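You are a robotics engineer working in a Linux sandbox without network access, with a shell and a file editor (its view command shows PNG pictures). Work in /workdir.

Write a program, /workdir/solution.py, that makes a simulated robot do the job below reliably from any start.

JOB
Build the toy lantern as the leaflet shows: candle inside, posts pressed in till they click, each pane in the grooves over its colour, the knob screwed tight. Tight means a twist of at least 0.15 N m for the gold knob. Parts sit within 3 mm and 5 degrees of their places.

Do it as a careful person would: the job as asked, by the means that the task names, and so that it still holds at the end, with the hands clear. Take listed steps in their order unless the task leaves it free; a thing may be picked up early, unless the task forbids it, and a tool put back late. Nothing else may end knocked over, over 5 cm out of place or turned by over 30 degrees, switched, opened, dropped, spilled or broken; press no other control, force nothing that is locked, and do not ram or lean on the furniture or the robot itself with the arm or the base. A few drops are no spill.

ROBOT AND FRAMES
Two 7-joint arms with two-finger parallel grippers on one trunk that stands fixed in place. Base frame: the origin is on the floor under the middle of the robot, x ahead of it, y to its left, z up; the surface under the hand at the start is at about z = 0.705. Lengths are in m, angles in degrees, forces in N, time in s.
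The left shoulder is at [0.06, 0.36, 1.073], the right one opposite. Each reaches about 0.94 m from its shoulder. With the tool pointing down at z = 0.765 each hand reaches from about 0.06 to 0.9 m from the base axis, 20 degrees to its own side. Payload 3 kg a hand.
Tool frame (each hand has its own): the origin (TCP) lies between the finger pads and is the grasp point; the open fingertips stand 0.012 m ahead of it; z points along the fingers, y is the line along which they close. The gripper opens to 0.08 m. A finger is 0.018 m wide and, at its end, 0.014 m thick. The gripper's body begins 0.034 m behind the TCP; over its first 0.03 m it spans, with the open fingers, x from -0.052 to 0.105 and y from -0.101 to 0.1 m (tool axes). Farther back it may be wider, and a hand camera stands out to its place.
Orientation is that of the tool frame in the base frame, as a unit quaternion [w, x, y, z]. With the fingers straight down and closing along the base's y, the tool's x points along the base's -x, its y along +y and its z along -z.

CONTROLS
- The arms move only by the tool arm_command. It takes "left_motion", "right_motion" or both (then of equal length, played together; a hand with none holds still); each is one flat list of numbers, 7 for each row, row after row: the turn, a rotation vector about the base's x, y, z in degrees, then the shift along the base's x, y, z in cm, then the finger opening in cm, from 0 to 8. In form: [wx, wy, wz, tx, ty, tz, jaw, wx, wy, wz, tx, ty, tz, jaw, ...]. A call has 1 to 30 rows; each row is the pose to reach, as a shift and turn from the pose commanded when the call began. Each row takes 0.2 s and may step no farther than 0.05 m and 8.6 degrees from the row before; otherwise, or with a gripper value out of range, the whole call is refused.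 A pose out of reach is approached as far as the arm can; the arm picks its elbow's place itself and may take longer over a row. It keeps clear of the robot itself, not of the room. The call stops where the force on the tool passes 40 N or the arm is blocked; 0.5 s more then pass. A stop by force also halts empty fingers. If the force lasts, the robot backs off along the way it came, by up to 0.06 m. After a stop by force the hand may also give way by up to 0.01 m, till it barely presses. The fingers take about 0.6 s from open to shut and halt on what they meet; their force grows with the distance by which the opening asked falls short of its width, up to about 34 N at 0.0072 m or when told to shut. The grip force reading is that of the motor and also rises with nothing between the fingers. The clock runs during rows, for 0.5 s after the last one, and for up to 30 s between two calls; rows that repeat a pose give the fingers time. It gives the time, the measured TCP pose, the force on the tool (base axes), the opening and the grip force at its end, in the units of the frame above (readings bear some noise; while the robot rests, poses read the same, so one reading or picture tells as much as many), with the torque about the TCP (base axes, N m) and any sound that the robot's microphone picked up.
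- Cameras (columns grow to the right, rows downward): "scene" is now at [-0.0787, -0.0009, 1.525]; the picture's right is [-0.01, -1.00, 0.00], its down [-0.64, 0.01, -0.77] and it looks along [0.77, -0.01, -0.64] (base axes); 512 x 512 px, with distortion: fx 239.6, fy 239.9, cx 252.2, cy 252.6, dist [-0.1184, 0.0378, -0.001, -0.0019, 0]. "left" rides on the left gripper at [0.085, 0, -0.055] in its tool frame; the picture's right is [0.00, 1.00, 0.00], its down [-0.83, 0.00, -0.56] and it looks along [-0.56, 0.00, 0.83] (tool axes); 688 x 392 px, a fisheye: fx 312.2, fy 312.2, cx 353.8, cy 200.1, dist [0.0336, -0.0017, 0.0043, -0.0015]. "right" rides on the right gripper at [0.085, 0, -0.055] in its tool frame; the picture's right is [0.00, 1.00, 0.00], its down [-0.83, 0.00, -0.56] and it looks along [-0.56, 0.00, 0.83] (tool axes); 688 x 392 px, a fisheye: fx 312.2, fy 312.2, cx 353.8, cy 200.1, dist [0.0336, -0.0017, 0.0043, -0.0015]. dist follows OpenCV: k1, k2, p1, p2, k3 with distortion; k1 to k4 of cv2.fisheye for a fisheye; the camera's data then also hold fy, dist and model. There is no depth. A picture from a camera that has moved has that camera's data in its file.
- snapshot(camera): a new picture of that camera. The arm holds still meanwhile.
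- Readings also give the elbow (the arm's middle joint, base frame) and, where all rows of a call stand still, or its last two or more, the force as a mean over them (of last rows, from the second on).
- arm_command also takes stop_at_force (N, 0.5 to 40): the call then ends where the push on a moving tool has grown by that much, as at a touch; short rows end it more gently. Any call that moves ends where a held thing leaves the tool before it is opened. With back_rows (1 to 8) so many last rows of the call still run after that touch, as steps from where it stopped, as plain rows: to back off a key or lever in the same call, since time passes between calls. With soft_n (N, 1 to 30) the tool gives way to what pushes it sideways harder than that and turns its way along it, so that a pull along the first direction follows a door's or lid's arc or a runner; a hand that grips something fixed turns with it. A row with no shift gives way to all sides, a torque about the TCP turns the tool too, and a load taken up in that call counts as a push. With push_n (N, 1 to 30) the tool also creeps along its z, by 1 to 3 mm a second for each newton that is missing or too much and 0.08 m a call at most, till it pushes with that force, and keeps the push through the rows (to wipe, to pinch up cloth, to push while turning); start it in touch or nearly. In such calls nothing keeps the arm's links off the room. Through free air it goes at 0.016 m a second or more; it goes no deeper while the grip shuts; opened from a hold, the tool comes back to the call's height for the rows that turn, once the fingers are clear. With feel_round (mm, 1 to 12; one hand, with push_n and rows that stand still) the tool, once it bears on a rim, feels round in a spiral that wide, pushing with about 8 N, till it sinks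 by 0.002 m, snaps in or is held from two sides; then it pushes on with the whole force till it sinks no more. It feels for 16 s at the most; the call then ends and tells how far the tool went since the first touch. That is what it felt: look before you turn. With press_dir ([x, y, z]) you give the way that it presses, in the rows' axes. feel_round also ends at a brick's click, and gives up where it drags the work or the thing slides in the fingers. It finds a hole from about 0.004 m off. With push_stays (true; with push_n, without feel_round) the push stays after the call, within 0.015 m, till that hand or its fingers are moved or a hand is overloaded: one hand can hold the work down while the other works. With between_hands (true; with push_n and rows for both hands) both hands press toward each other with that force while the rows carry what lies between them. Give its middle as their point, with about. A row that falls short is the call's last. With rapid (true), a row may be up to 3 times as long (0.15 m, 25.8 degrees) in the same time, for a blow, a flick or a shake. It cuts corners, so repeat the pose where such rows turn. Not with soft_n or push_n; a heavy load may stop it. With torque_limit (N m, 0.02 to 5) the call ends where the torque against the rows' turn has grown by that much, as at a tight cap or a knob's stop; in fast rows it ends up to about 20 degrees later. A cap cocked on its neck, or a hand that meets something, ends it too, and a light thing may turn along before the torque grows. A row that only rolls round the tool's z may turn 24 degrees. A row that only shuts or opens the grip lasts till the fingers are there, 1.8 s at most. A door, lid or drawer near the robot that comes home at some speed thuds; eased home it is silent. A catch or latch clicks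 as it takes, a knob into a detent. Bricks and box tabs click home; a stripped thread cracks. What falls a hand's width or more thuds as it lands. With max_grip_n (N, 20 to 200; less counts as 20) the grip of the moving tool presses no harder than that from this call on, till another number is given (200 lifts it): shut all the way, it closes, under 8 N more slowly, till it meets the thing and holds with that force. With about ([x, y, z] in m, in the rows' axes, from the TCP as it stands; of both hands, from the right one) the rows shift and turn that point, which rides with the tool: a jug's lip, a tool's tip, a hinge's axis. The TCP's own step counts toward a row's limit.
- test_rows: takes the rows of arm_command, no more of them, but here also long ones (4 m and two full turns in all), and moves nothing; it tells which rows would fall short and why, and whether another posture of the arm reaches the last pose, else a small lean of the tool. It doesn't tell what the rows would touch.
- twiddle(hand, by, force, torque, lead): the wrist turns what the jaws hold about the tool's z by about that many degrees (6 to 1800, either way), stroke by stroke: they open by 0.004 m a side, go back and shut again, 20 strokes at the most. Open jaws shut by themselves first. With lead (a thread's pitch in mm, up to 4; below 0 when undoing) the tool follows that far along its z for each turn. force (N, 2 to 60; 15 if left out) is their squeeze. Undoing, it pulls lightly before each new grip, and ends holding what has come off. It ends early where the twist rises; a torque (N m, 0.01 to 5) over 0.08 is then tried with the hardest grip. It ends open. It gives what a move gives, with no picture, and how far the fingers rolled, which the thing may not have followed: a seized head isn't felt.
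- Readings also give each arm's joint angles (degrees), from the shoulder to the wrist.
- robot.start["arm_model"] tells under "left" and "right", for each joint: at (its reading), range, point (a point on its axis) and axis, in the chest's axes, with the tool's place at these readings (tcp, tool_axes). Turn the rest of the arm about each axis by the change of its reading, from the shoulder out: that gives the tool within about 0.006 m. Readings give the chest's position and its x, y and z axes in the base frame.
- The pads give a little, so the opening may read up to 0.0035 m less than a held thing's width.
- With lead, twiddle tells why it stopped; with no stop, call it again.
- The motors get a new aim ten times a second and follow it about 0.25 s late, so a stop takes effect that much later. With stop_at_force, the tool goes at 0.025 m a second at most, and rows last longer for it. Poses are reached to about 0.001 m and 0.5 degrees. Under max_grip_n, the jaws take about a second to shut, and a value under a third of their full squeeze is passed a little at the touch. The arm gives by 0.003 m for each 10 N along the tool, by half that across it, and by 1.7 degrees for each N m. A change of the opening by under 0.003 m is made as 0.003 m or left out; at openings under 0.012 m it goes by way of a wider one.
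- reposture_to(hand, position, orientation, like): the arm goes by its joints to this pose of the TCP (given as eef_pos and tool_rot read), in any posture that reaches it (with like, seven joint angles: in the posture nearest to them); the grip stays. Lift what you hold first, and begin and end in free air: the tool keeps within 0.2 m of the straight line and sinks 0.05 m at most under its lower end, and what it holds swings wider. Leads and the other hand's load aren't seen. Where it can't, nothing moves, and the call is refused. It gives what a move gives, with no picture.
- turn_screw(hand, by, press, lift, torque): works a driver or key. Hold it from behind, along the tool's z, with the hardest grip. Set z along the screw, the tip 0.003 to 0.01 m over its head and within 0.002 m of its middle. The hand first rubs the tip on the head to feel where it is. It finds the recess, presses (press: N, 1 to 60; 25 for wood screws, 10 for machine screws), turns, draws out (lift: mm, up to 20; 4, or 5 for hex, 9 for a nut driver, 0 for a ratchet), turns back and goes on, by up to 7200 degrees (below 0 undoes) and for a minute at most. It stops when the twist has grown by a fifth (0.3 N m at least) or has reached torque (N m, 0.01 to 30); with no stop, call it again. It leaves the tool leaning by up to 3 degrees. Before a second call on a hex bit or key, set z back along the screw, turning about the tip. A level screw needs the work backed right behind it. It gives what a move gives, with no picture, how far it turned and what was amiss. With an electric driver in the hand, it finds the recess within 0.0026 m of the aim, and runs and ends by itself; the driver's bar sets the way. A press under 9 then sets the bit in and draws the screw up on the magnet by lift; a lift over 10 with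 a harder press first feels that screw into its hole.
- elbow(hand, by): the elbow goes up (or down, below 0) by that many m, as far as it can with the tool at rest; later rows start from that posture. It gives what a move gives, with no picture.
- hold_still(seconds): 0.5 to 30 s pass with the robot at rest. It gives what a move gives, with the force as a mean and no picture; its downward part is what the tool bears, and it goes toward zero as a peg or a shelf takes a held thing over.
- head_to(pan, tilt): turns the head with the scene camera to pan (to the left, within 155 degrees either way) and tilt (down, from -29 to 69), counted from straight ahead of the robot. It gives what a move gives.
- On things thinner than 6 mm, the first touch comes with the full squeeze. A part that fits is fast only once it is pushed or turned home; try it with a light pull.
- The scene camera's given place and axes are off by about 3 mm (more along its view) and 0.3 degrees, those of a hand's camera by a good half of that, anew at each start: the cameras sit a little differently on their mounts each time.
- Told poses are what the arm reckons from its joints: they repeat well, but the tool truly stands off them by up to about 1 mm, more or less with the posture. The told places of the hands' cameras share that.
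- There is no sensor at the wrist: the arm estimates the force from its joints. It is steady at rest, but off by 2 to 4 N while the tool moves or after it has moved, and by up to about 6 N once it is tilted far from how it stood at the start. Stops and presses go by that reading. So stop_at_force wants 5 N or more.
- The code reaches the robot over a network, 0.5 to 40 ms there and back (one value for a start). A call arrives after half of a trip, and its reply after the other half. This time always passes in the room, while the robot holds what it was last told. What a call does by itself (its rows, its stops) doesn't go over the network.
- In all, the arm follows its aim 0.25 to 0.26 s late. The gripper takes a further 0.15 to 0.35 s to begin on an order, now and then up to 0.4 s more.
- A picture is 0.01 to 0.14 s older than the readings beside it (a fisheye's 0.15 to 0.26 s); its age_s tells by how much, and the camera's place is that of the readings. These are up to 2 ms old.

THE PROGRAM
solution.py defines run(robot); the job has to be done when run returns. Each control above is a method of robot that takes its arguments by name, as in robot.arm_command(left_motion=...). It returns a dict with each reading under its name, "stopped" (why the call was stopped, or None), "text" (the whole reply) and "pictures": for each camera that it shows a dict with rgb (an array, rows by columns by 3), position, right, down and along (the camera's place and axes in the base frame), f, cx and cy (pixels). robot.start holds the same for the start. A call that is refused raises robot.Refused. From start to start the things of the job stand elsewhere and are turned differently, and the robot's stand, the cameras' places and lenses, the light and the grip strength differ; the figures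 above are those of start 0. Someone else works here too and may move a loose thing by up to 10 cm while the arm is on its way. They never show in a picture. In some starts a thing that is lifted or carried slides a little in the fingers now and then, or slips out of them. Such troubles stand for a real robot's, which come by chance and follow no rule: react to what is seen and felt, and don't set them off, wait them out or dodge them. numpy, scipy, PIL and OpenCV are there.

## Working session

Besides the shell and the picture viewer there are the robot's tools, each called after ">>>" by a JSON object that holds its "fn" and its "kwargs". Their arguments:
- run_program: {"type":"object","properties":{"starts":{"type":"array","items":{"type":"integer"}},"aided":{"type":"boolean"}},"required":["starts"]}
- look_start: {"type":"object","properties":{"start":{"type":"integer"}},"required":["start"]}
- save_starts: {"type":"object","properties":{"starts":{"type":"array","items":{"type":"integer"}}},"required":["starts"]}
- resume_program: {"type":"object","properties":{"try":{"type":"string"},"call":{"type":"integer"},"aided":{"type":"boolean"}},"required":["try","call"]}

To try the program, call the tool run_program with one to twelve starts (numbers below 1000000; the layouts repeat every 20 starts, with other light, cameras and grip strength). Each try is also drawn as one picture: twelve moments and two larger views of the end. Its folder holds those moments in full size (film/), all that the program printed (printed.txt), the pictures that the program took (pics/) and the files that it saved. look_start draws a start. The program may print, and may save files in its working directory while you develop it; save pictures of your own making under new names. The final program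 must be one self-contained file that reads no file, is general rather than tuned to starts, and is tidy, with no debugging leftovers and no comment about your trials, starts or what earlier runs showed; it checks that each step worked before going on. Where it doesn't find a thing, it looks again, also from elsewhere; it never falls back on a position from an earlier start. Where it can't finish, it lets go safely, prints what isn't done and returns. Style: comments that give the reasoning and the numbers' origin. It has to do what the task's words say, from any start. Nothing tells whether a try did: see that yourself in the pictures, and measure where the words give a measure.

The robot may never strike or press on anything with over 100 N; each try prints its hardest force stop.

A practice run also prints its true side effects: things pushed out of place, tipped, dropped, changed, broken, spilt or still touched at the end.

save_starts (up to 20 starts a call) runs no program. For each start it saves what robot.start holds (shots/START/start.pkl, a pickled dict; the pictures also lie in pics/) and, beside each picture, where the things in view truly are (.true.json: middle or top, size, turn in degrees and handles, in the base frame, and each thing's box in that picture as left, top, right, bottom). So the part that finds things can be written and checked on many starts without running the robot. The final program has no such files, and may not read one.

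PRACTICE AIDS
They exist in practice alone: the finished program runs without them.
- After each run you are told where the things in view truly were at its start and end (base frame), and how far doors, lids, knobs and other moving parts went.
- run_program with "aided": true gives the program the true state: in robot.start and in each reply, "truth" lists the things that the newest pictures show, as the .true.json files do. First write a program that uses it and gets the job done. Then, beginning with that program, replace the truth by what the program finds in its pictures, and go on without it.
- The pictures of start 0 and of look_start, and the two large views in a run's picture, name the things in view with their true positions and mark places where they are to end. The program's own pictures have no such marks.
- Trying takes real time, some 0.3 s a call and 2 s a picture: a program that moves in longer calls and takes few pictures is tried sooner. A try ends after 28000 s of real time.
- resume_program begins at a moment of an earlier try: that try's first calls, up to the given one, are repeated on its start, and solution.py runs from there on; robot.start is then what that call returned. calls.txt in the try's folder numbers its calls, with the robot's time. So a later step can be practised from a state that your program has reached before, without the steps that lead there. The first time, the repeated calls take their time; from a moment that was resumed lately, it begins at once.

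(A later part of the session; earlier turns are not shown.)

>>> {"fn": "run_program", "kwargs": {"starts": [550,551,552,553,554,555,556,557,558,559], "aided": true}}

```text
start 550: the program ran to its end; ended at 1514 s after 978 calls; force stops 0; side effects: none; picture: runs/053_start550/film.png
truly, at the start (base frame, m): lantern base middle [0.648, 0.028, 0.72], turned -163.0 degrees; toy candle middle [0.526, 0.502, 0.729], turned -174.0 degrees; red picture pane middle [0.682, -0.21, 0.759], turned -90.0 degrees; yellow picture pane middle [0.622, -0.21, 0.759], turned -90.0 degrees; yellow picture pane middle [0.502, -0.21, 0.759], turned -90.0 degrees; red picture pane middle [0.562, -0.21, 0.759], turned -90.0 degrees; square lantern roof middle [0.534, -0.352, 0.758], turned -90.0 degrees; green lantern bead middle [0.591, 0.488, 0.713], turned 19.0 degrees; round lantern roof middle [0.677, -0.337, 0.724], turned -49.0 degrees; lantern post middle [0.646, 0.376, 0.774], turned -88.0 degrees; lantern post middle [0.648, 0.316, 0.774], turned -88.0 degrees; lantern post middle [0.65, 0.256, 0.774], turned -88.0 degrees; lantern post middle [0.652, 0.196, 0.774], turned -88.0 degrees; gold knob middle [0.48, 0.363, 0.721], turned -130.0 degrees; tray of lantern panes middle [0.59, -0.29, 0.716], turned -90.0 degrees; tray of lantern posts middle [0.589, 0.284, 0.715], turned -88.0 degrees
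truly, at the end (base frame, m): lantern base middle [0.647, 0.026, 0.72], turned -164.0 degrees; yellow picture pane middle [0.607, 0.014, 0.778], turned 106.0 degrees; red picture pane middle [0.658, -0.015, 0.778], turned 16.0 degrees; square lantern roof middle [0.647, 0.026, 0.878], turned -74.0 degrees; green lantern bead middle [0.646, 0.026, 0.879], turned 18.0 degrees; round lantern roof middle [0.646, 0.026, 0.901], turned -48.0 degrees; lantern post middle [0.618, -0.026, 0.777], turned 16.0 degrees; lantern post middle [0.699, -0.004, 0.777], turned 16.0 degrees; lantern post middle [0.595, 0.055, 0.777], turned 15.0 degrees; gold knob middle [0.647, 0.026, 0.926], turned -95.0 degrees; tray of lantern panes middle [0.591, -0.29, 0.716], turned -90.0 degrees; tray of lantern posts middle [0.588, 0.284, 0.715], turned -88.0 degrees; glockenspiel mallet middle [0.712, -0.57, 0.713], turned -90.0 degrees; middle birch drawer middle [0.581, -0.378, 0.591], slid to 0.0 (shut 0.0, open 0.304)
truly, parts that move: left birch drawer slides from 0 (shut) to 304 (open) mm: 0 at the start, 0 to 0 on the way, 0 at the end; top grey drawer slides from 0 (shut) to 296 (open) mm: 0 at the start, 0 to 0 on the way, 0 at the end; middle birch drawer slides from 0 (shut) to 304 (open) mm: 0 at the start, 0 to 0 on the way, 0 at the end
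The post slipped out of the fingers.
The post is not seen in its place: looking for it.
There is no room to grip the post: it is drawn clear.
Looking for the post again.
There is no room to grip the post: it is drawn clear.
Looking for the post again.
The red pane slipped out of the fingers.
The red pane is not seen in its place: looking for it.
The yellow pane slipped out of the fingers.
The yellow pane is not seen in its place: looking for it.
Looking for the red pane again.
Looking for the yellow pane again.
The bead slipped out of the fingers.
The bead is not seen in its place: looking for it.
The knob slipped out of the fingers.
The knob is not seen in its place: looking for it.
The lantern is built and its knob is tight.

start 551: the program ran to its end; ended at 1700 s after 1001 calls; force stops 0; side effects: none; picture: runs/053_start551/film.png
truly, at the start (base frame, m): lantern base middle [0.611, -0.083, 0.72], turned -41.0 degrees; toy candle middle [0.464, -0.131, 0.729], turned -28.0 degrees; red picture pane middle [0.632, -0.31, 0.759], turned -90.0 degrees; yellow picture pane middle [0.572, -0.31, 0.759], turned -90.0 degrees; yellow picture pane middle [0.452, -0.31, 0.759], turned -90.0 degrees; red picture pane middle [0.512, -0.31, 0.759], turned -90.0 degrees; square lantern roof middle [0.484, -0.452, 0.758], turned -90.0 degrees; green lantern bead middle [0.551, 0.299, 0.718], turned 146.0 degrees; round lantern roof middle [0.62, -0.445, 0.724], turned -90.0 degrees; lantern post middle [0.605, 0.28, 0.774], turned -90.0 degrees; lantern post middle [0.605, 0.22, 0.774], turned -90.0 degrees; lantern post middle [0.605, 0.16, 0.774], turned -90.0 degrees; lantern post middle [0.605, 0.1, 0.774], turned -90.0 degrees; gold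 knob middle [0.381, 0.264, 0.716], turned -23.0 degrees; tray of lantern panes middle [0.54, -0.39, 0.716], turned -90.0 degrees; blue cylinder block middle [0.758, -0.393, 0.724], turned -73.0 degrees
truly, at the end (base frame, m): lantern base middle [0.61, -0.084, 0.72], turned -42.0 degrees; toy candle middle [0.61, -0.084, 0.753], turned -107.0 degrees; red picture pane middle [0.632, -0.31, 0.759], turned -90.0 degrees; yellow picture pane middle [0.572, -0.31, 0.759], turned -90.0 degrees; yellow picture pane middle [0.452, -0.31, 0.759], turned -90.0 degrees; red picture pane middle [0.512, -0.31, 0.759], turned -90.0 degrees; square lantern roof middle [0.484, -0.452, 0.758], turned -90.0 degrees; green lantern bead middle [0.553, 0.311, 0.718], turned 147.0 degrees; round lantern roof middle [0.62, -0.445, 0.724], turned -90.0 degrees; lantern post middle [0.67, -0.081, 0.777], turned -132.0 degrees; lantern post middle [0.551, -0.087, 0.777], turned -42.0 degrees; lantern post middle [0.613, -0.143, 0.777], turned -42.0 degrees; lantern post middle [0.607, 0.011, 0.714], turned 144.0 degrees; gold knob middle [0.381, 0.264, 0.716], turned -23.0 degrees; tray of lantern panes middle [0.54, -0.39, 0.716], turned -90.0 degrees; tray of lantern posts middle [0.543, 0.201, 0.715], turned -90.0 degrees
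truly, parts that move: left birch drawer slides from 0 (shut) to 304 (open) mm: 0 at the start, 0 to 0 on the way, 0 at the end; top grey drawer slides from 0 (shut) to 296 (open) mm: 0 at the start, 0 to 0 on the way, 0 at the end
The candle slipped out of the fingers.
The candle is not seen in its place: looking for it.
The candle is put back.
The post slipped out of the fingers.
The post is not seen in its place: looking for it.
The post slipped out of the fingers.
The post is not seen in its place: looking for it.
There is no room to grip the post: it is drawn clear.
Looking for the post again.
There is no room to grip the post: it is drawn clear.
Looking for the post again.
There is no room to grip the post: it is drawn clear.
Looking for the post again.
There is no room to grip the post: it is drawn clear.
Looking for the post again.
There is no room to grip the post: it is drawn clear.
Looking for the post again.
There is no room to grip the post: it is drawn clear.
Looking for the post again.
There is no room to grip the post: it is drawn clear.
Looking for the post again.
There is no room to grip the post: it is drawn clear.
Looking for the post again.
There is no room to grip the post: it is drawn clear.
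Looking for the post again.
There is no room to grip the post: it is drawn clear.
Looking for the post again.
There is no room to grip the post: it is drawn clear.
Looking for the post again.
There is no room to grip the post: it is drawn clear.
Looking for the post again.
Not finished: no post could be found and picked up. Not built in: post, red pane, red pane, yellow pane, yellow pane, square roof, bead, round roof, knob.

start 552: the program ran to its end; ended at 1675 s after 1027 calls; force stops 0; side effects: lantern pane3 on the floor; picture: runs/053_start552/film.png
truly, at the start (base frame, m): lantern base middle [0.688, -0.02, 0.72], turned 163.0 degrees; toy candle middle [0.622, 0.165, 0.734], turned 21.0 degrees; red picture pane middle [0.732, -0.26, 0.759], turned -90.0 degrees; yellow picture pane middle [0.672, -0.26, 0.759], turned -90.0 degrees; yellow picture pane middle [0.552, -0.26, 0.759], turned -90.0 degrees; red picture pane middle [0.612, -0.26, 0.759], turned -90.0 degrees; square lantern roof middle [0.584, -0.402, 0.758], turned -90.0 degrees; green lantern bead middle [0.567, -0.049, 0.713], turned -143.0 degrees; round lantern roof middle [0.715, -0.406, 0.724], turned -153.0 degrees; lantern post middle [0.709, 0.319, 0.774], turned -94.0 degrees; lantern post middle [0.704, 0.259, 0.774], turned -94.0 degrees; lantern post middle [0.7, 0.2, 0.774], turned -94.0 degrees; lantern post middle [0.695, 0.14, 0.774], turned -94.0 degrees; gold knob middle [0.529, 0.231, 0.721], turned -100.0 degrees; tray of lantern panes middle [0.64, -0.34, 0.716], turned -90.0 degrees; tray of lantern posts middle [0.642, 0.234, 0.715], turned -94.0 degrees
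truly, at the end (base frame, m): lantern base middle [0.688, -0.019, 0.72], turned 163.0 degrees; toy candle middle [0.688, -0.019, 0.753], turned 4.0 degrees; red picture pane middle [0.675, -0.058, 0.778], turned 163.0 degrees; yellow picture pane middle [0.728, -0.031, 0.778], turned -107.0 degrees; red picture pane middle [0.7, 0.022, 0.778], turned 163.0 degrees; square lantern roof middle [0.584, -0.402, 0.758], turned -90.0 degrees; green lantern bead middle [0.567, -0.049, 0.713], turned -143.0 degrees; round lantern roof middle [0.715, -0.406, 0.724], turned -153.0 degrees; lantern post middle [0.636, -0.046, 0.777], turned -17.0 degrees; lantern post middle [0.741, 0.009, 0.777], turned -17.0 degrees; lantern post middle [0.716, -0.071, 0.777], turned -18.0 degrees; lantern post middle [0.66, 0.034, 0.777], turned 163.0 degrees; gold knob middle [0.523, 0.227, 0.721], turned -102.0 degrees; tray of lantern panes middle [0.64, -0.34, 0.716], turned -90.0 degrees; tray of lantern posts middle [0.637, 0.227, 0.715], turned -96.0 degrees
truly, parts that move: left birch drawer slides from 0 (shut) to 304 (open) mm: 0 at the start, 0 to 0 on the way, 0 at the end; top grey drawer slides from 0 (shut) to 296 (open) mm: 0 at the start, 0 to 0 on the way, 0 at the end; middle birch drawer slides from 0 (shut) to 304 (open) mm: 0 at the start, 0 to 0 on the way, 0 at the end
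The post slipped out of the fingers.
The post is not seen in its place: looking for it.
The post slipped out of the fingers.
The post is not seen in its place: looking for it.
There is no room to grip the post: it is drawn clear.
Looking for the post again.
The post slipped out of the fingers.
The post is not seen in its place: looking for it.
The yellow pane slipped out of the fingers.
The yellow pane is not seen in its place: looking for it.
Looking for the yellow pane again.
Looking for the yellow pane again.
The yellow pane slipped out of the fingers.
The yellow pane is not seen in its place: looking for it.
Looking for the yellow pane again.
Looking for the yellow pane again.
Looking for the yellow pane again.
Looking for the yellow pane again.
Looking for the yellow pane again.
Looking for the yellow pane again.
Looking for the yellow pane again.
Looking for the yellow pane again.
Looking for the yellow pane again.
Looking for the yellow pane again.
Looking for the yellow pane again.
Looking for the yellow pane again.
Not finished: no yellow pane could be found and picked up. Not built in: yellow pane, square roof, bead, round roof, knob.

start 553: the program ran to its end; ended at 766 s after 411 calls; force stops 0; side effects: none; picture: runs/053_start553/film.png
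truly, at the start (base frame, m): lantern base middle [0.706, -0.01, 0.72], turned 65.0 degrees; toy candle middle [0.474, 0.184, 0.729], turned -95.0 degrees; red picture pane middle [0.732, -0.21, 0.759], turned -90.0 degrees; yellow picture pane middle [0.672, -0.21, 0.759], turned -90.0 degrees; yellow picture pane middle [0.552, -0.21, 0.759], turned -90.0 degrees; red picture pane middle [0.612, -0.21, 0.759], turned -90.0 degrees; square lantern roof middle [0.584, -0.352, 0.758], turned -90.0 degrees; green lantern bead middle [0.638, 0.219, 0.718], turned -48.0 degrees; round lantern roof middle [0.72, -0.345, 0.724], turned -90.0 degrees; lantern post middle [0.705, 0.38, 0.774], turned -90.0 degrees; lantern post middle [0.705, 0.32, 0.774], turned -90.0 degrees; lantern post middle [0.705, 0.26, 0.774], turned -90.0 degrees; lantern post middle [0.705, 0.2, 0.774], turned -90.0 degrees; gold knob middle [0.502, 0.004, 0.716], turned 107.0 degrees; tray of lantern posts middle [0.645, 0.29, 0.715], turned -90.0 degrees; tray of lantern panes middle [0.64, -0.29, 0.716], turned -90.0 degrees
truly, at the end (base frame, m): lantern base middle [0.706, -0.01, 0.72], turned 65.0 degrees; toy candle middle [0.076, 0.195, 0.063], turned -88.0 degrees; red picture pane middle [0.732, -0.21, 0.759], turned -90.0 degrees; yellow picture pane middle [0.672, -0.21, 0.759], turned -90.0 degrees; yellow picture pane middle [0.552, -0.21, 0.759], turned -90.0 degrees; red picture pane middle [0.612, -0.21, 0.759], turned -90.0 degrees; square lantern roof middle [0.584, -0.352, 0.758], turned -90.0 degrees; green lantern bead middle [0.638, 0.219, 0.718], turned -48.0 degrees; round lantern roof middle [0.72, -0.345, 0.724], turned -90.0 degrees; lantern post middle [0.705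, 0.38, 0.774], turned -90.0 degrees; lantern post middle [0.705, 0.32, 0.774], turned -90.0 degrees; lantern post middle [0.705, 0.26, 0.774], turned -90.0 degrees; lantern post middle [0.705, 0.2, 0.774], turned -90.0 degrees; gold knob middle [0.502, 0.004, 0.716], turned 107.0 degrees; tray of lantern panes middle [0.64, -0.29, 0.716], turned -90.0 degrees; tray of lantern posts middle [0.645, 0.29, 0.715], turned -90.0 degrees
truly, parts that move: left birch drawer slides from 0 (shut) to 304 (open) mm: 0 at the start, 0 to 0 on the way, 0 at the end
The candle slipped out of the fingers.
The candle is not seen in its place: looking for it.
Looking for the candle again.
Looking for the candle again.
Looking for the candle again.
Looking for the candle again.
Looking for the candle again.
Looking for the candle again.
Looking for the candle again.
Looking for the candle again.
Looking for the candle again.
Looking for the candle again.
Looking for the candle again.
Looking for the candle again.
Not finished: no candle could be found and picked up. Not built in: candle, post, post, post, post, red pane, red pane, yellow pane, yellow pane, square roof, bead, round roof, knob.

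start 554: the program ran to its end; ended at 1580 s after 983 calls; force stops 0; side effects: none; picture: runs/053_start554/film.png
truly, at the start (base frame, m): lantern base middle [0.619, -0.115, 0.72], turned 138.0 degrees; toy candle middle [0.476, -0.083, 0.729], turned 37.0 degrees; red picture pane middle [0.632, -0.31, 0.759], turned -90.0 degrees; yellow picture pane middle [0.572, -0.31, 0.759], turned -90.0 degrees; yellow picture pane middle [0.452, -0.31, 0.759], turned -90.0 degrees; red picture pane middle [0.512, -0.31, 0.759], turned -90.0 degrees; square lantern roof middle [0.484, -0.452, 0.758], turned -90.0 degrees; green lantern bead middle [0.433, 0.206, 0.718], turned 100.0 degrees; round lantern roof middle [0.62, -0.445, 0.724], turned -90.0 degrees; lantern post middle [0.613, 0.243, 0.774], turned -96.0 degrees; lantern post middle [0.607, 0.183, 0.774], turned -96.0 degrees; lantern post middle [0.601, 0.124, 0.774], turned -96.0 degrees; lantern post middle [0.594, 0.064, 0.774], turned -96.0 degrees; gold knob middle [0.539, 0.254, 0.721], turned -40.0 degrees; tray of lantern panes middle [0.54, -0.39, 0.716], turned -90.0 degrees; tray of lantern posts middle [0.544, 0.16, 0.715], turned -96.0 degrees
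truly, at the end (base frame, m): lantern base middle [0.619, -0.115, 0.72], turned 138.0 degrees; toy candle middle [0.619, -0.114, 0.753], turned 26.0 degrees; red picture pane middle [0.632, -0.31, 0.759], turned -90.0 degrees; yellow picture pane middle [0.572, -0.31, 0.759], turned -90.0 degrees; yellow picture pane middle [0.452, -0.31, 0.759], turned -90.0 degrees; red picture pane middle [0.512, -0.31, 0.759], turned -90.0 degrees; square lantern roof middle [0.484, -0.452, 0.758], turned -90.0 degrees; green lantern bead middle [0.432, 0.209, 0.718], turned 100.0 degrees; round lantern roof middle [0.62, -0.445, 0.724], turned -90.0 degrees; lantern post middle [0.621, -0.02, 0.714], turned 70.0 degrees; lantern post middle [0.622, -0.174, 0.777], turned -132.0 degrees; lantern post middle [0.56, -0.118, 0.777], turned -42.0 degrees; lantern post middle [0.679, -0.112, 0.777], turned 48.0 degrees; gold knob middle [0.538, 0.258, 0.721], turned -40.0 degrees; tray of lantern panes middle [0.54, -0.39, 0.716], turned -90.0 degrees; tray of lantern posts middle [0.543, 0.164, 0.715], turned -96.0 degrees
truly, parts that move: left birch drawer slides from 0 (shut) to 304 (open) mm: 0 at the start, 0 to 0 on the way, 0 at the end; top grey drawer slides from 0 (shut) to 296 (open) mm: 0 at the start, 0 to 0 on the way, 0 at the end
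The post slipped out of the fingers.
The post is not seen in its place: looking for it.
The post slipped out of the fingers.
The post is not seen in its place: looking for it.
The post slipped out of the fingers.
The post is not seen in its place: looking for it.
The post slipped out of the fingers.
The post is not seen in its place: looking for it.
The post slipped out of the fingers.
The post is not seen in its place: looking for it.
There is no room to grip the post: it is drawn clear.
Looking for the post again.
There is no room to grip the post: it is drawn clear.
Looking for the post again.
There is no room to grip the post: it is drawn clear.
Looking for the post again.
There is no room to grip the post: it is drawn clear.
Looking for the post again.
There is no room to grip the post: it is drawn clear.
Looking for the post again.
There is no room to grip the post: it is drawn clear.
Looking for the post again.
There is no room to grip the post: it is drawn clear.
Looking for the post again.
There is no room to grip the post: it is drawn clear.
Looking for the post again.
Looking for the post again.
There is no room to grip the post: it is drawn clear.
Looking for the post again.
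There is no room to grip the post: it is drawn clear.
Looking for the post again.
There is no room to grip the post: it is drawn clear.
Looking for the post again.
Not finished: no post could be found and picked up. Not built in: post, red pane, red pane, yellow pane, yellow pane, square roof, bead, round roof, knob.

start 555: the program ran to its end; ended at 837 s after 462 calls; force stops 0; side effects: none; picture: runs/053_start555/film.png
truly, at the start (base frame, m): lantern base middle [0.505, -0.109, 0.72], turned -35.0 degrees; toy candle middle [0.349, -0.131, 0.729], turned -10.0 degrees; red picture pane middle [0.582, -0.31, 0.759], turned -90.0 degrees; yellow picture pane middle [0.522, -0.31, 0.759], turned -90.0 degrees; yellow picture pane middle [0.402, -0.31, 0.759], turned -90.0 degrees; red picture pane middle [0.462, -0.31, 0.759], turned -90.0 degrees; square lantern roof middle [0.434, -0.452, 0.758], turned -90.0 degrees; green lantern bead middle [0.373, 0.369, 0.713], turned 128.0 degrees; round lantern roof middle [0.57, -0.445, 0.724], turned -90.0 degrees; lantern post middle [0.542, 0.256, 0.774], turned -86.0 degrees; lantern post middle [0.546, 0.197, 0.774], turned -86.0 degrees; lantern post middle [0.551, 0.137, 0.774], turned -86.0 degrees; lantern post middle [0.555, 0.077, 0.774], turned -86.0 degrees; gold knob middle [0.408, 0.185, 0.721], turned -20.0 degrees; tray of lantern panes middle [0.49, -0.39, 0.716], turned -90.0 degrees; blue cylinder block middle [0.708, -0.393, 0.724], turned -73.0 degrees
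truly, at the end (base frame, m): lantern base middle [0.505, -0.109, 0.72], turned -35.0 degrees; toy candle middle [0.46, -0.114, 0.747], turned -88.0 degrees; red picture pane middle [0.582, -0.31, 0.759], turned -90.0 degrees; yellow picture pane middle [0.522, -0.31, 0.759], turned -90.0 degrees; yellow picture pane middle [0.402, -0.31, 0.759], turned -90.0 degrees; red picture pane middle [0.462, -0.31, 0.759], turned -90.0 degrees; square lantern roof middle [0.434, -0.452, 0.758], turned -90.0 degrees; green lantern bead middle [0.373, 0.369, 0.713], turned 128.0 degrees; round lantern roof middle [0.57, -0.445, 0.724], turned -90.0 degrees; lantern post middle [0.542, 0.256, 0.774], turned -86.0 degrees; lantern post middle [0.546, 0.197, 0.774], turned -86.0 degrees; lantern post middle [0.551, 0.137, 0.774], turned -86.0 degrees; lantern post middle [0.555, 0.077, 0.774], turned -86.0 degrees; gold knob middle [0.408, 0.185, 0.721], turned -20.0 degrees; tray of lantern panes middle [0.49, -0.39, 0.716], turned -90.0 degrees; blue cylinder block middle [0.708, -0.393, 0.724], turned -73.0 degrees
truly, parts that move: shape sorter lid turns from 0 (shut) to 115 (open) degrees: -0 at the start, -0 to -0 on the way, -0 at the end; left birch drawer slides from 0 (shut) to 304 (open) mm: 0 at the start, 0 to 0 on the way, 0 at the end
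The candle slipped out of the fingers.
The candle is not seen in its place: looking for it.
Looking for the candle again.
Looking for the candle again.
Looking for the candle again.
Looking for the candle again.
Looking for the candle again.
Looking for the candle again.
Looking for the candle again.
Looking for the candle again.
Looking for the candle again.
Looking for the candle again.
Looking for the candle again.
Looking for the candle again.
Not finished: no candle could be found and picked up. Not built in: candle, post, post, post, post, red pane, red pane, yellow pane, yellow pane, square roof, bead, round roof, knob.

start 556: the program ran to its end; ended at 1811 s after 1222 calls; force stops 0; side effects: none; picture: runs/053_start556/film.png
truly, at the start (base frame, m): lantern base middle [0.489, 0.038, 0.72], turned 100.0 degrees; toy candle middle [0.427, 0.42, 0.734], turned -61.0 degrees; red picture pane middle [0.532, -0.16, 0.759], turned -90.0 degrees; yellow picture pane middle [0.472, -0.16, 0.759], turned -90.0 degrees; yellow picture pane middle [0.352, -0.16, 0.759], turned -90.0 degrees; red picture pane middle [0.412, -0.16, 0.759], turned -90.0 degrees; square lantern roof middle [0.384, -0.302, 0.758], turned -90.0 degrees; green lantern bead middle [0.328, 0.441, 0.718], turned 60.0 degrees; round lantern roof middle [0.503, -0.317, 0.724], turned 88.0 degrees; lantern post middle [0.505, 0.43, 0.774], turned -90.0 degrees; lantern post middle [0.505, 0.37, 0.774], turned -90.0 degrees; lantern post middle [0.505, 0.31, 0.774], turned -90.0 degrees; lantern post middle [0.505, 0.25, 0.774], turned -90.0 degrees; gold knob middle [0.339, 0.072, 0.716], turned -163.0 degrees; red cube block middle [0.68, -0.19, 0.721],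 turned -90.0 degrees; blue stacking ring middle [0.635, -0.12, 0.714], turned -90.0 degrees
truly, at the end (base frame, m): lantern base middle [0.488, 0.036, 0.72], turned 100.0 degrees; yellow picture pane middle [0.495, -0.005, 0.778], turned -170.0 degrees; red picture pane middle [0.447, 0.029, 0.778], turned -80.0 degrees; square lantern roof middle [0.488, 0.036, 0.878], turned -81.0 degrees; green lantern bead middle [0.488, 0.036, 0.879], turned 70.0 degrees; round lantern roof middle [0.488, 0.037, 0.901], turned 93.0 degrees; lantern post middle [0.44, 0.071, 0.777], turned 9.0 degrees; lantern post middle [0.454, -0.012, 0.777], turned 10.0 degrees; lantern post middle [0.536, 0.002, 0.777], turned -80.0 degrees; gold knob middle [0.414, 0.01, 0.716], turned -143.0 degrees; tray of lantern posts middle [0.445, 0.343, 0.715], turned -89.0 degrees; glockenspiel mallet middle [0.562, -0.52, 0.713], turned -90.0 degrees; green hexagon block middle [0.658, -0.349, 0.724], turned -39.0 degrees; tray of lantern panes middle [0.44, -0.24, 0.716], turned -90.0 degrees; toy glockenspiel middle [0.65, -0.52, 0.718], turned -90.0 degrees; yellow triangle block middle [0.685, -0.293, 0.724], turned -56.0 degrees
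truly, parts that move: shape sorter lid turns from 0 (shut) to 115 (open) degrees: -0 at the start, -0 to -0 on the way, -0 at the end; left birch drawer slides from 0 (shut) to 304 (open) mm: 0 at the start, 0 to 0 on the way, 0 at the end; top grey drawer slides from 0 (shut) to 296 (open) mm: 0 at the start, 0 to 0 on the way, 0 at the end; middle birch drawer slides from 0 (shut) to 304 (open) mm: 0 at the start, 0 to 0 on the way, 0 at the end
The post slipped out of the fingers.
The post is not seen in its place: looking for it.
The post slipped out of the fingers.
The post is not seen in its place: looking for it.
There is no room to grip the post: it is drawn clear.
Looking for the post again.
There is no room to grip the post: it is drawn clear.
Looking for the post again.
The yellow pane slipped out of the fingers.
The yellow pane is not seen in its place: looking for it.
The yellow pane slipped out of the fingers.
The yellow pane is not seen in its place: looking for it.
The square roof slipped out of the fingers.
The square roof is not seen in its place: looking for it.
There is no room to grip the bead: it is drawn clear.
Looking for the bead again.
The knob slipped out of the fingers.
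The knob is not seen in its place: looking for it.
There is no room to grip the knob: it is drawn clear.
Looking for the knob again.
There is no room to grip the knob: it is drawn clear.
Looking for the knob again.
There is no room to grip the knob: it is drawn clear.
Looking for the knob again.
There is no room to grip the knob: it is drawn clear.
Looking for the knob again.
There is no room to grip the knob: it is drawn clear.
Looking for the knob again.
There is no room to grip the knob: it is drawn clear.
Looking for the knob again.
Looking for the knob again.
There is no room to grip the knob: it is drawn clear.
Looking for the knob again.
There is no room to grip the knob: it is drawn clear.
Looking for the knob again.
There is no room to grip the knob: it is drawn clear.
Looking for the knob again.
There is no room to grip the knob: it is drawn clear.
Looking for the knob again.
There is no room to grip the knob: it is drawn clear.
Looking for the knob again.
Not finished: no knob could be found and picked up. Not built in: knob.

start 557: the program ran to its end; ended at 1528 s after 949 calls; force stops 0; side effects: none; picture: runs/053_start557/film.png
truly, at the start (base frame, m): lantern base middle [0.606, -0.069, 0.72], turned 123.0 degrees; toy candle middle [0.528, 0.167, 0.734], turned 19.0 degrees; red picture pane middle [0.633, -0.254, 0.759], turned -93.0 degrees; yellow picture pane middle [0.573, -0.251, 0.759], turned -93.0 degrees; yellow picture pane middle [0.453, -0.245, 0.759], turned -93.0 degrees; red picture pane middle [0.513, -0.248, 0.759], turned -93.0 degrees; square lantern roof middle [0.479, -0.389, 0.758], turned -93.0 degrees; green lantern bead middle [0.43, 0.115, 0.718], turned 108.0 degrees; round lantern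 roof middle [0.623, -0.36, 0.724], turned -109.0 degrees; lantern post middle [0.609, 0.321, 0.774], turned -93.0 degrees; lantern post middle [0.605, 0.261, 0.774], turned -93.0 degrees; lantern post middle [0.602, 0.202, 0.774], turned -93.0 degrees; lantern post middle [0.598, 0.142, 0.774], turned -93.0 degrees; gold knob middle [0.43, 0.309, 0.721], turned -167.0 degrees; tray of lantern panes middle [0.538, -0.329, 0.716], turned -93.0 degrees; tray of lantern posts middle [0.543, 0.235, 0.715], turned -93.0 degrees
truly, at the end (base frame, m): lantern base middle [0.606, -0.067, 0.72], turned 124.0 degrees; toy candle middle [0.606, -0.066, 0.753], turned -68.0 degrees; red picture pane middle [0.694, -0.114, 0.72], turned 124.0 degrees; yellow picture pane middle [0.582, -0.032, 0.778], turned -147.0 degrees; yellow picture pane middle [0.629, -0.101, 0.778], turned -147.0 degrees; red picture pane middle [0.641, -0.043, 0.778], turned 123.0 degrees; square lantern roof middle [0.478, -0.389, 0.758], turned -93.0 degrees; green lantern bead middle [0.43, 0.115, 0.718], turned 108.0 degrees; round lantern roof middle [0.623, -0.36, 0.724], turned -109.0 degrees; lantern post middle [0.548, -0.055, 0.777], turned -56.0 degrees; lantern post middle [0.594, -0.125, 0.777], turned -57.0 degrees; lantern post middle [0.618, -0.009, 0.777], turned 124.0 degrees; lantern post middle [0.664, -0.079, 0.777], turned -147.0 degrees; gold knob middle [0.431, 0.309, 0.721], turned -167.0 degrees; tray of lantern panes middle [0.537, -0.329, 0.716], turned -93.0 degrees; tray of lantern posts middle [0.544, 0.235, 0.715], turned -93.0 degrees
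truly, parts that move: left birch drawer slides from 0 (shut) to 304 (open) mm: 0 at the start, 0 to 0 on the way, 0 at the end; top grey drawer slides from 0 (shut) to 296 (open) mm: 0 at the start, 0 to 0 on the way, 0 at the end; middle birch drawer slides from 0 (shut) to 304 (open) mm: 0 at the start, 0 to 0 on the way, 0 at the end; shape sorter lid turns from 0 (shut) to 115 (open) degrees: -0 at the start, -0 to -0 on the way, -0 at the end
The candle slipped out of the fingers.
The candle is not seen in its place: looking for it.
The post slipped out of the fingers.
The post is not seen in its place: looking for it.
The post slipped out of the fingers.
The post is not seen in its place: looking for it.
The red pane slipped out of the fingers.
The red pane is not seen in its place: looking for it.
The yellow pane slipped out of the fingers.
The yellow pane is not seen in its place: looking for it.
There is no room to grip the red pane: it is drawn clear.
Looking for the red pane again.
There is no room to grip the red pane: it is drawn clear.
Looking for the red pane again.
There is no room to grip the red pane: it is drawn clear.
Looking for the red pane again.
There is no room to grip the red pane: it is drawn clear.
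Looking for the red pane again.
There is no room to grip the red pane: it is drawn clear.
Looking for the red pane again.
There is no room to grip the red pane: it is drawn clear.
Looking for the red pane again.
There is no room to grip the red pane: it is drawn clear.
Looking for the red pane again.
There is no room to grip the red pane: it is drawn clear.
Looking for the red pane again.
There is no room to grip the red pane: it is drawn clear.
Looking for the red pane again.
There is no room to grip the red pane: it is drawn clear.
Looking for the red pane again.
There is no room to grip the red pane: it is drawn clear.
Looking for the red pane again.
There is no room to grip the red pane: it is drawn clear.
Looking for the red pane again.
Not finished: no red pane could be found and picked up. Not built in: red pane, square roof, bead, round roof, knob.

start 558: the program ran to its end; ended at 1123 s after 740 calls; force stops 0; side effects: none; picture: runs/053_start558/film.png
truly, at the start (base frame, m): lantern base middle [0.618, -0.101, 0.72], turned 105.0 degrees; toy candle middle [0.507, 0.155, 0.734], turned -32.0 degrees; red picture pane middle [0.682, -0.31, 0.759], turned -90.0 degrees; yellow picture pane middle [0.622, -0.31, 0.759], turned -90.0 degrees; yellow picture pane middle [0.502, -0.31, 0.759], turned -90.0 degrees; red picture pane middle [0.562, -0.31, 0.759], turned -90.0 degrees; square lantern roof middle [0.534, -0.452, 0.758], turned -90.0 degrees; green lantern bead middle [0.507, -0.163, 0.713], turned 27.0 degrees; round lantern roof middle [0.655, -0.418, 0.724], turned 93.0 degrees; lantern post middle [0.655, 0.28, 0.774], turned -90.0 degrees; lantern post middle [0.655, 0.22, 0.774], turned -90.0 degrees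; lantern post middle [0.655, 0.16, 0.774], turned -90.0 degrees; lantern post middle [0.655, 0.1, 0.774], turned -90.0 degrees; gold knob middle [0.436, 0.204, 0.716], turned 91.0 degrees; tray of lantern panes middle [0.59, -0.39, 0.716], turned -90.0 degrees; tray of lantern posts middle [0.595, 0.19, 0.715], turned -90.0 degrees
truly, at the end (base frame, m): lantern base middle [0.616, -0.093, 0.72], turned 98.0 degrees; red picture pane middle [0.574, -0.1, 0.778], turned -82.0 degrees; yellow picture pane middle [0.622, -0.135, 0.778], turned -172.0 degrees; square lantern roof middle [0.617, -0.094, 0.878], turned -82.0 degrees; round lantern roof middle [0.617, -0.095, 0.901], turned 89.0 degrees; lantern post middle [0.568, -0.058, 0.777], turned 8.0 degrees; lantern post middle [0.58, -0.141, 0.777], turned 8.0 degrees; lantern post middle [0.663, -0.129, 0.777], turned -82.0 degrees; gold knob middle [0.617, -0.094, 0.926], turned 107.0 degrees; tray of lantern panes middle [0.589, -0.39, 0.716], turned -90.0 degrees; tray of lantern posts middle [0.595, 0.19, 0.715], turned -90.0 degrees; middle birch drawer middle [0.581, -0.478, 0.591], slid to 0.0 (shut 0.0, open 0.304)
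truly, parts that move: left birch drawer slides from 0 (shut) to 304 (open) mm: 0 at the start, 0 to 0 on the way, 0 at the end; top grey drawer slides from 0 (shut) to 296 (open) mm: 0 at the start, 0 to 0 on the way, 0 at the end; middle birch drawer slides from 0 (shut) to 304 (open) mm: 0 at the start, 0 to 0 on the way, 0 at the end
The post slipped out of the fingers.
The post is not seen in its place: looking for it.
The red pane slipped out of the fingers.
The red pane is not seen in its place: looking for it.
The yellow pane slipped out of the fingers.
The yellow pane is not seen in its place: looking for it.
The yellow pane slipped out of the fingers.
The yellow pane is not seen in its place: looking for it.
The square roof slipped out of the fingers.
The square roof is not seen in its place: looking for it.
The lantern is built and its knob is tight.

start 559: the program ran to its end; ended at 2072 s after 1432 calls; force stops 2, the hardest at 40 N; side effects: none; picture: runs/053_start559/film.png
truly, at the start (base frame, m): lantern base middle [0.716, -0.075, 0.72], turned 7.0 degrees; toy candle middle [0.588, -0.059, 0.729], turned 53.0 degrees; red picture pane middle [0.734, -0.25, 0.759], turned -91.0 degrees; yellow picture pane middle [0.674, -0.249, 0.759], turned -91.0 degrees; yellow picture pane middle [0.554, -0.248, 0.759], turned -91.0 degrees; red picture pane middle [0.614, -0.249, 0.759], turned -91.0 degrees; square lantern roof middle [0.584, -0.39, 0.758], turned -91.0 degrees; green lantern bead middle [0.625, 0.319, 0.718], turned -30.0 degrees; round lantern roof middle [0.72, -0.385, 0.724], turned -91.0 degrees; lantern post middle [0.705, 0.33, 0.774], turned -90.0 degrees; lantern post middle [0.705, 0.27,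 0.774], turned -90.0 degrees; lantern post middle [0.705, 0.21, 0.774], turned -90.0 degrees; lantern post middle [0.705, 0.15, 0.774], turned -90.0 degrees; gold knob middle [0.528, 0.176, 0.721], turned 91.0 degrees; tray of lantern panes middle [0.641, -0.329, 0.716], turned -91.0 degrees; tray of lantern posts middle [0.645, 0.24, 0.715], turned -90.0 degrees
truly, at the end (base frame, m): lantern base middle [0.717, -0.076, 0.72], turned 7.0 degrees; red picture pane middle [0.723, -0.118, 0.778], turned -173.0 degrees; yellow picture pane middle [0.676, -0.082, 0.778], turned -83.0 degrees; red picture pane middle [0.712, -0.034, 0.778], turned -173.0 degrees; square lantern roof middle [0.718, -0.076, 0.878], turned -83.0 degrees; green lantern bead middle [0.717, -0.076, 0.879], turned -22.0 degrees; round lantern roof middle [0.718, -0.077, 0.901], turned -88.0 degrees; lantern post middle [0.67, -0.04, 0.777], turned 97.0 degrees; lantern post middle [0.68, -0.123, 0.777], turned 8.0 degrees; lantern post middle [0.753, -0.029, 0.777], turned -82.0 degrees; gold knob middle [0.631, -0.165, 0.722], turned 98.0 degrees; tray of lantern panes middle [0.642, -0.329, 0.716], turned -91.0 degrees; tray of lantern posts middle [0.638, 0.235, 0.715], turned -89.0 degrees
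truly, parts that move: left birch drawer slides from 0 (shut) to 304 (open) mm: 0 at the start, 0 to 0 on the way, 0 at the end; top grey drawer slides from 0 (shut) to 296 (open) mm: 0 at the start, 0 to 0 on the way, 0 at the end; middle birch drawer slides from 0 (shut) to 304 (open) mm: 0 at the start, 0 to 0 on the way, 0 at the end
The candle slipped out of the fingers.
The candle is not seen in its place: looking for it.
Looking for the candle again.
The post slipped out of the fingers.
The post is not seen in its place: looking for it.
There is no room to grip the post: it is drawn clear.
Looking for the post again.
The post slipped out of the fingers.
The post is not seen in its place: looking for it.
The red pane slipped out of the fingers.
The red pane is not seen in its place: looking for it.
The yellow pane slipped out of the fingers.
The yellow pane is not seen in its place: looking for it.
The yellow pane slipped out of the fingers.
The yellow pane is not seen in its place: looking for it.
There is no room to grip the yellow pane: it is drawn clear.
Looking for the yellow pane again.
The square roof slipped out of the fingers.
The square roof is not seen in its place: looking for it.
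Looking for the knob again.
Looking for the knob again.
There is no room to grip the knob: it is drawn clear.
Looking for the knob again.
There is no room to grip the knob: it is drawn clear.
Looking for the knob again.
There is no room to grip the knob: it is drawn clear.
Looking for the knob again.
The knob slipped out of the fingers.
The knob is not seen in its place: looking for it.
There is no room to grip the knob: it is drawn clear.
Looking for the knob again.
There is no room to grip the knob: it is drawn clear.
Looking for the knob again.
There is no room to grip the knob: it is drawn clear.
Looking for the knob again.
There is no room to grip the knob: it is drawn clear.
Looking for the knob again.
Looking for the knob again.
There is no room to grip the knob: it is drawn clear.
Looking for the knob again.
Looking for the knob again.
There is no room to grip the knob: it is drawn clear.
Looking for the knob again.
There is no room to grip the knob: it is drawn clear.
Looking for the knob again.
There is no room to grip the knob: it is drawn clear.
Looking for the knob again.
There is no room to grip the knob: it is drawn clear.
Looking for the knob again.
There is no room to grip the knob: it is drawn clear.
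Looking for the knob again.
Not finished: no knob could be found and picked up. Not built in: knob.
```

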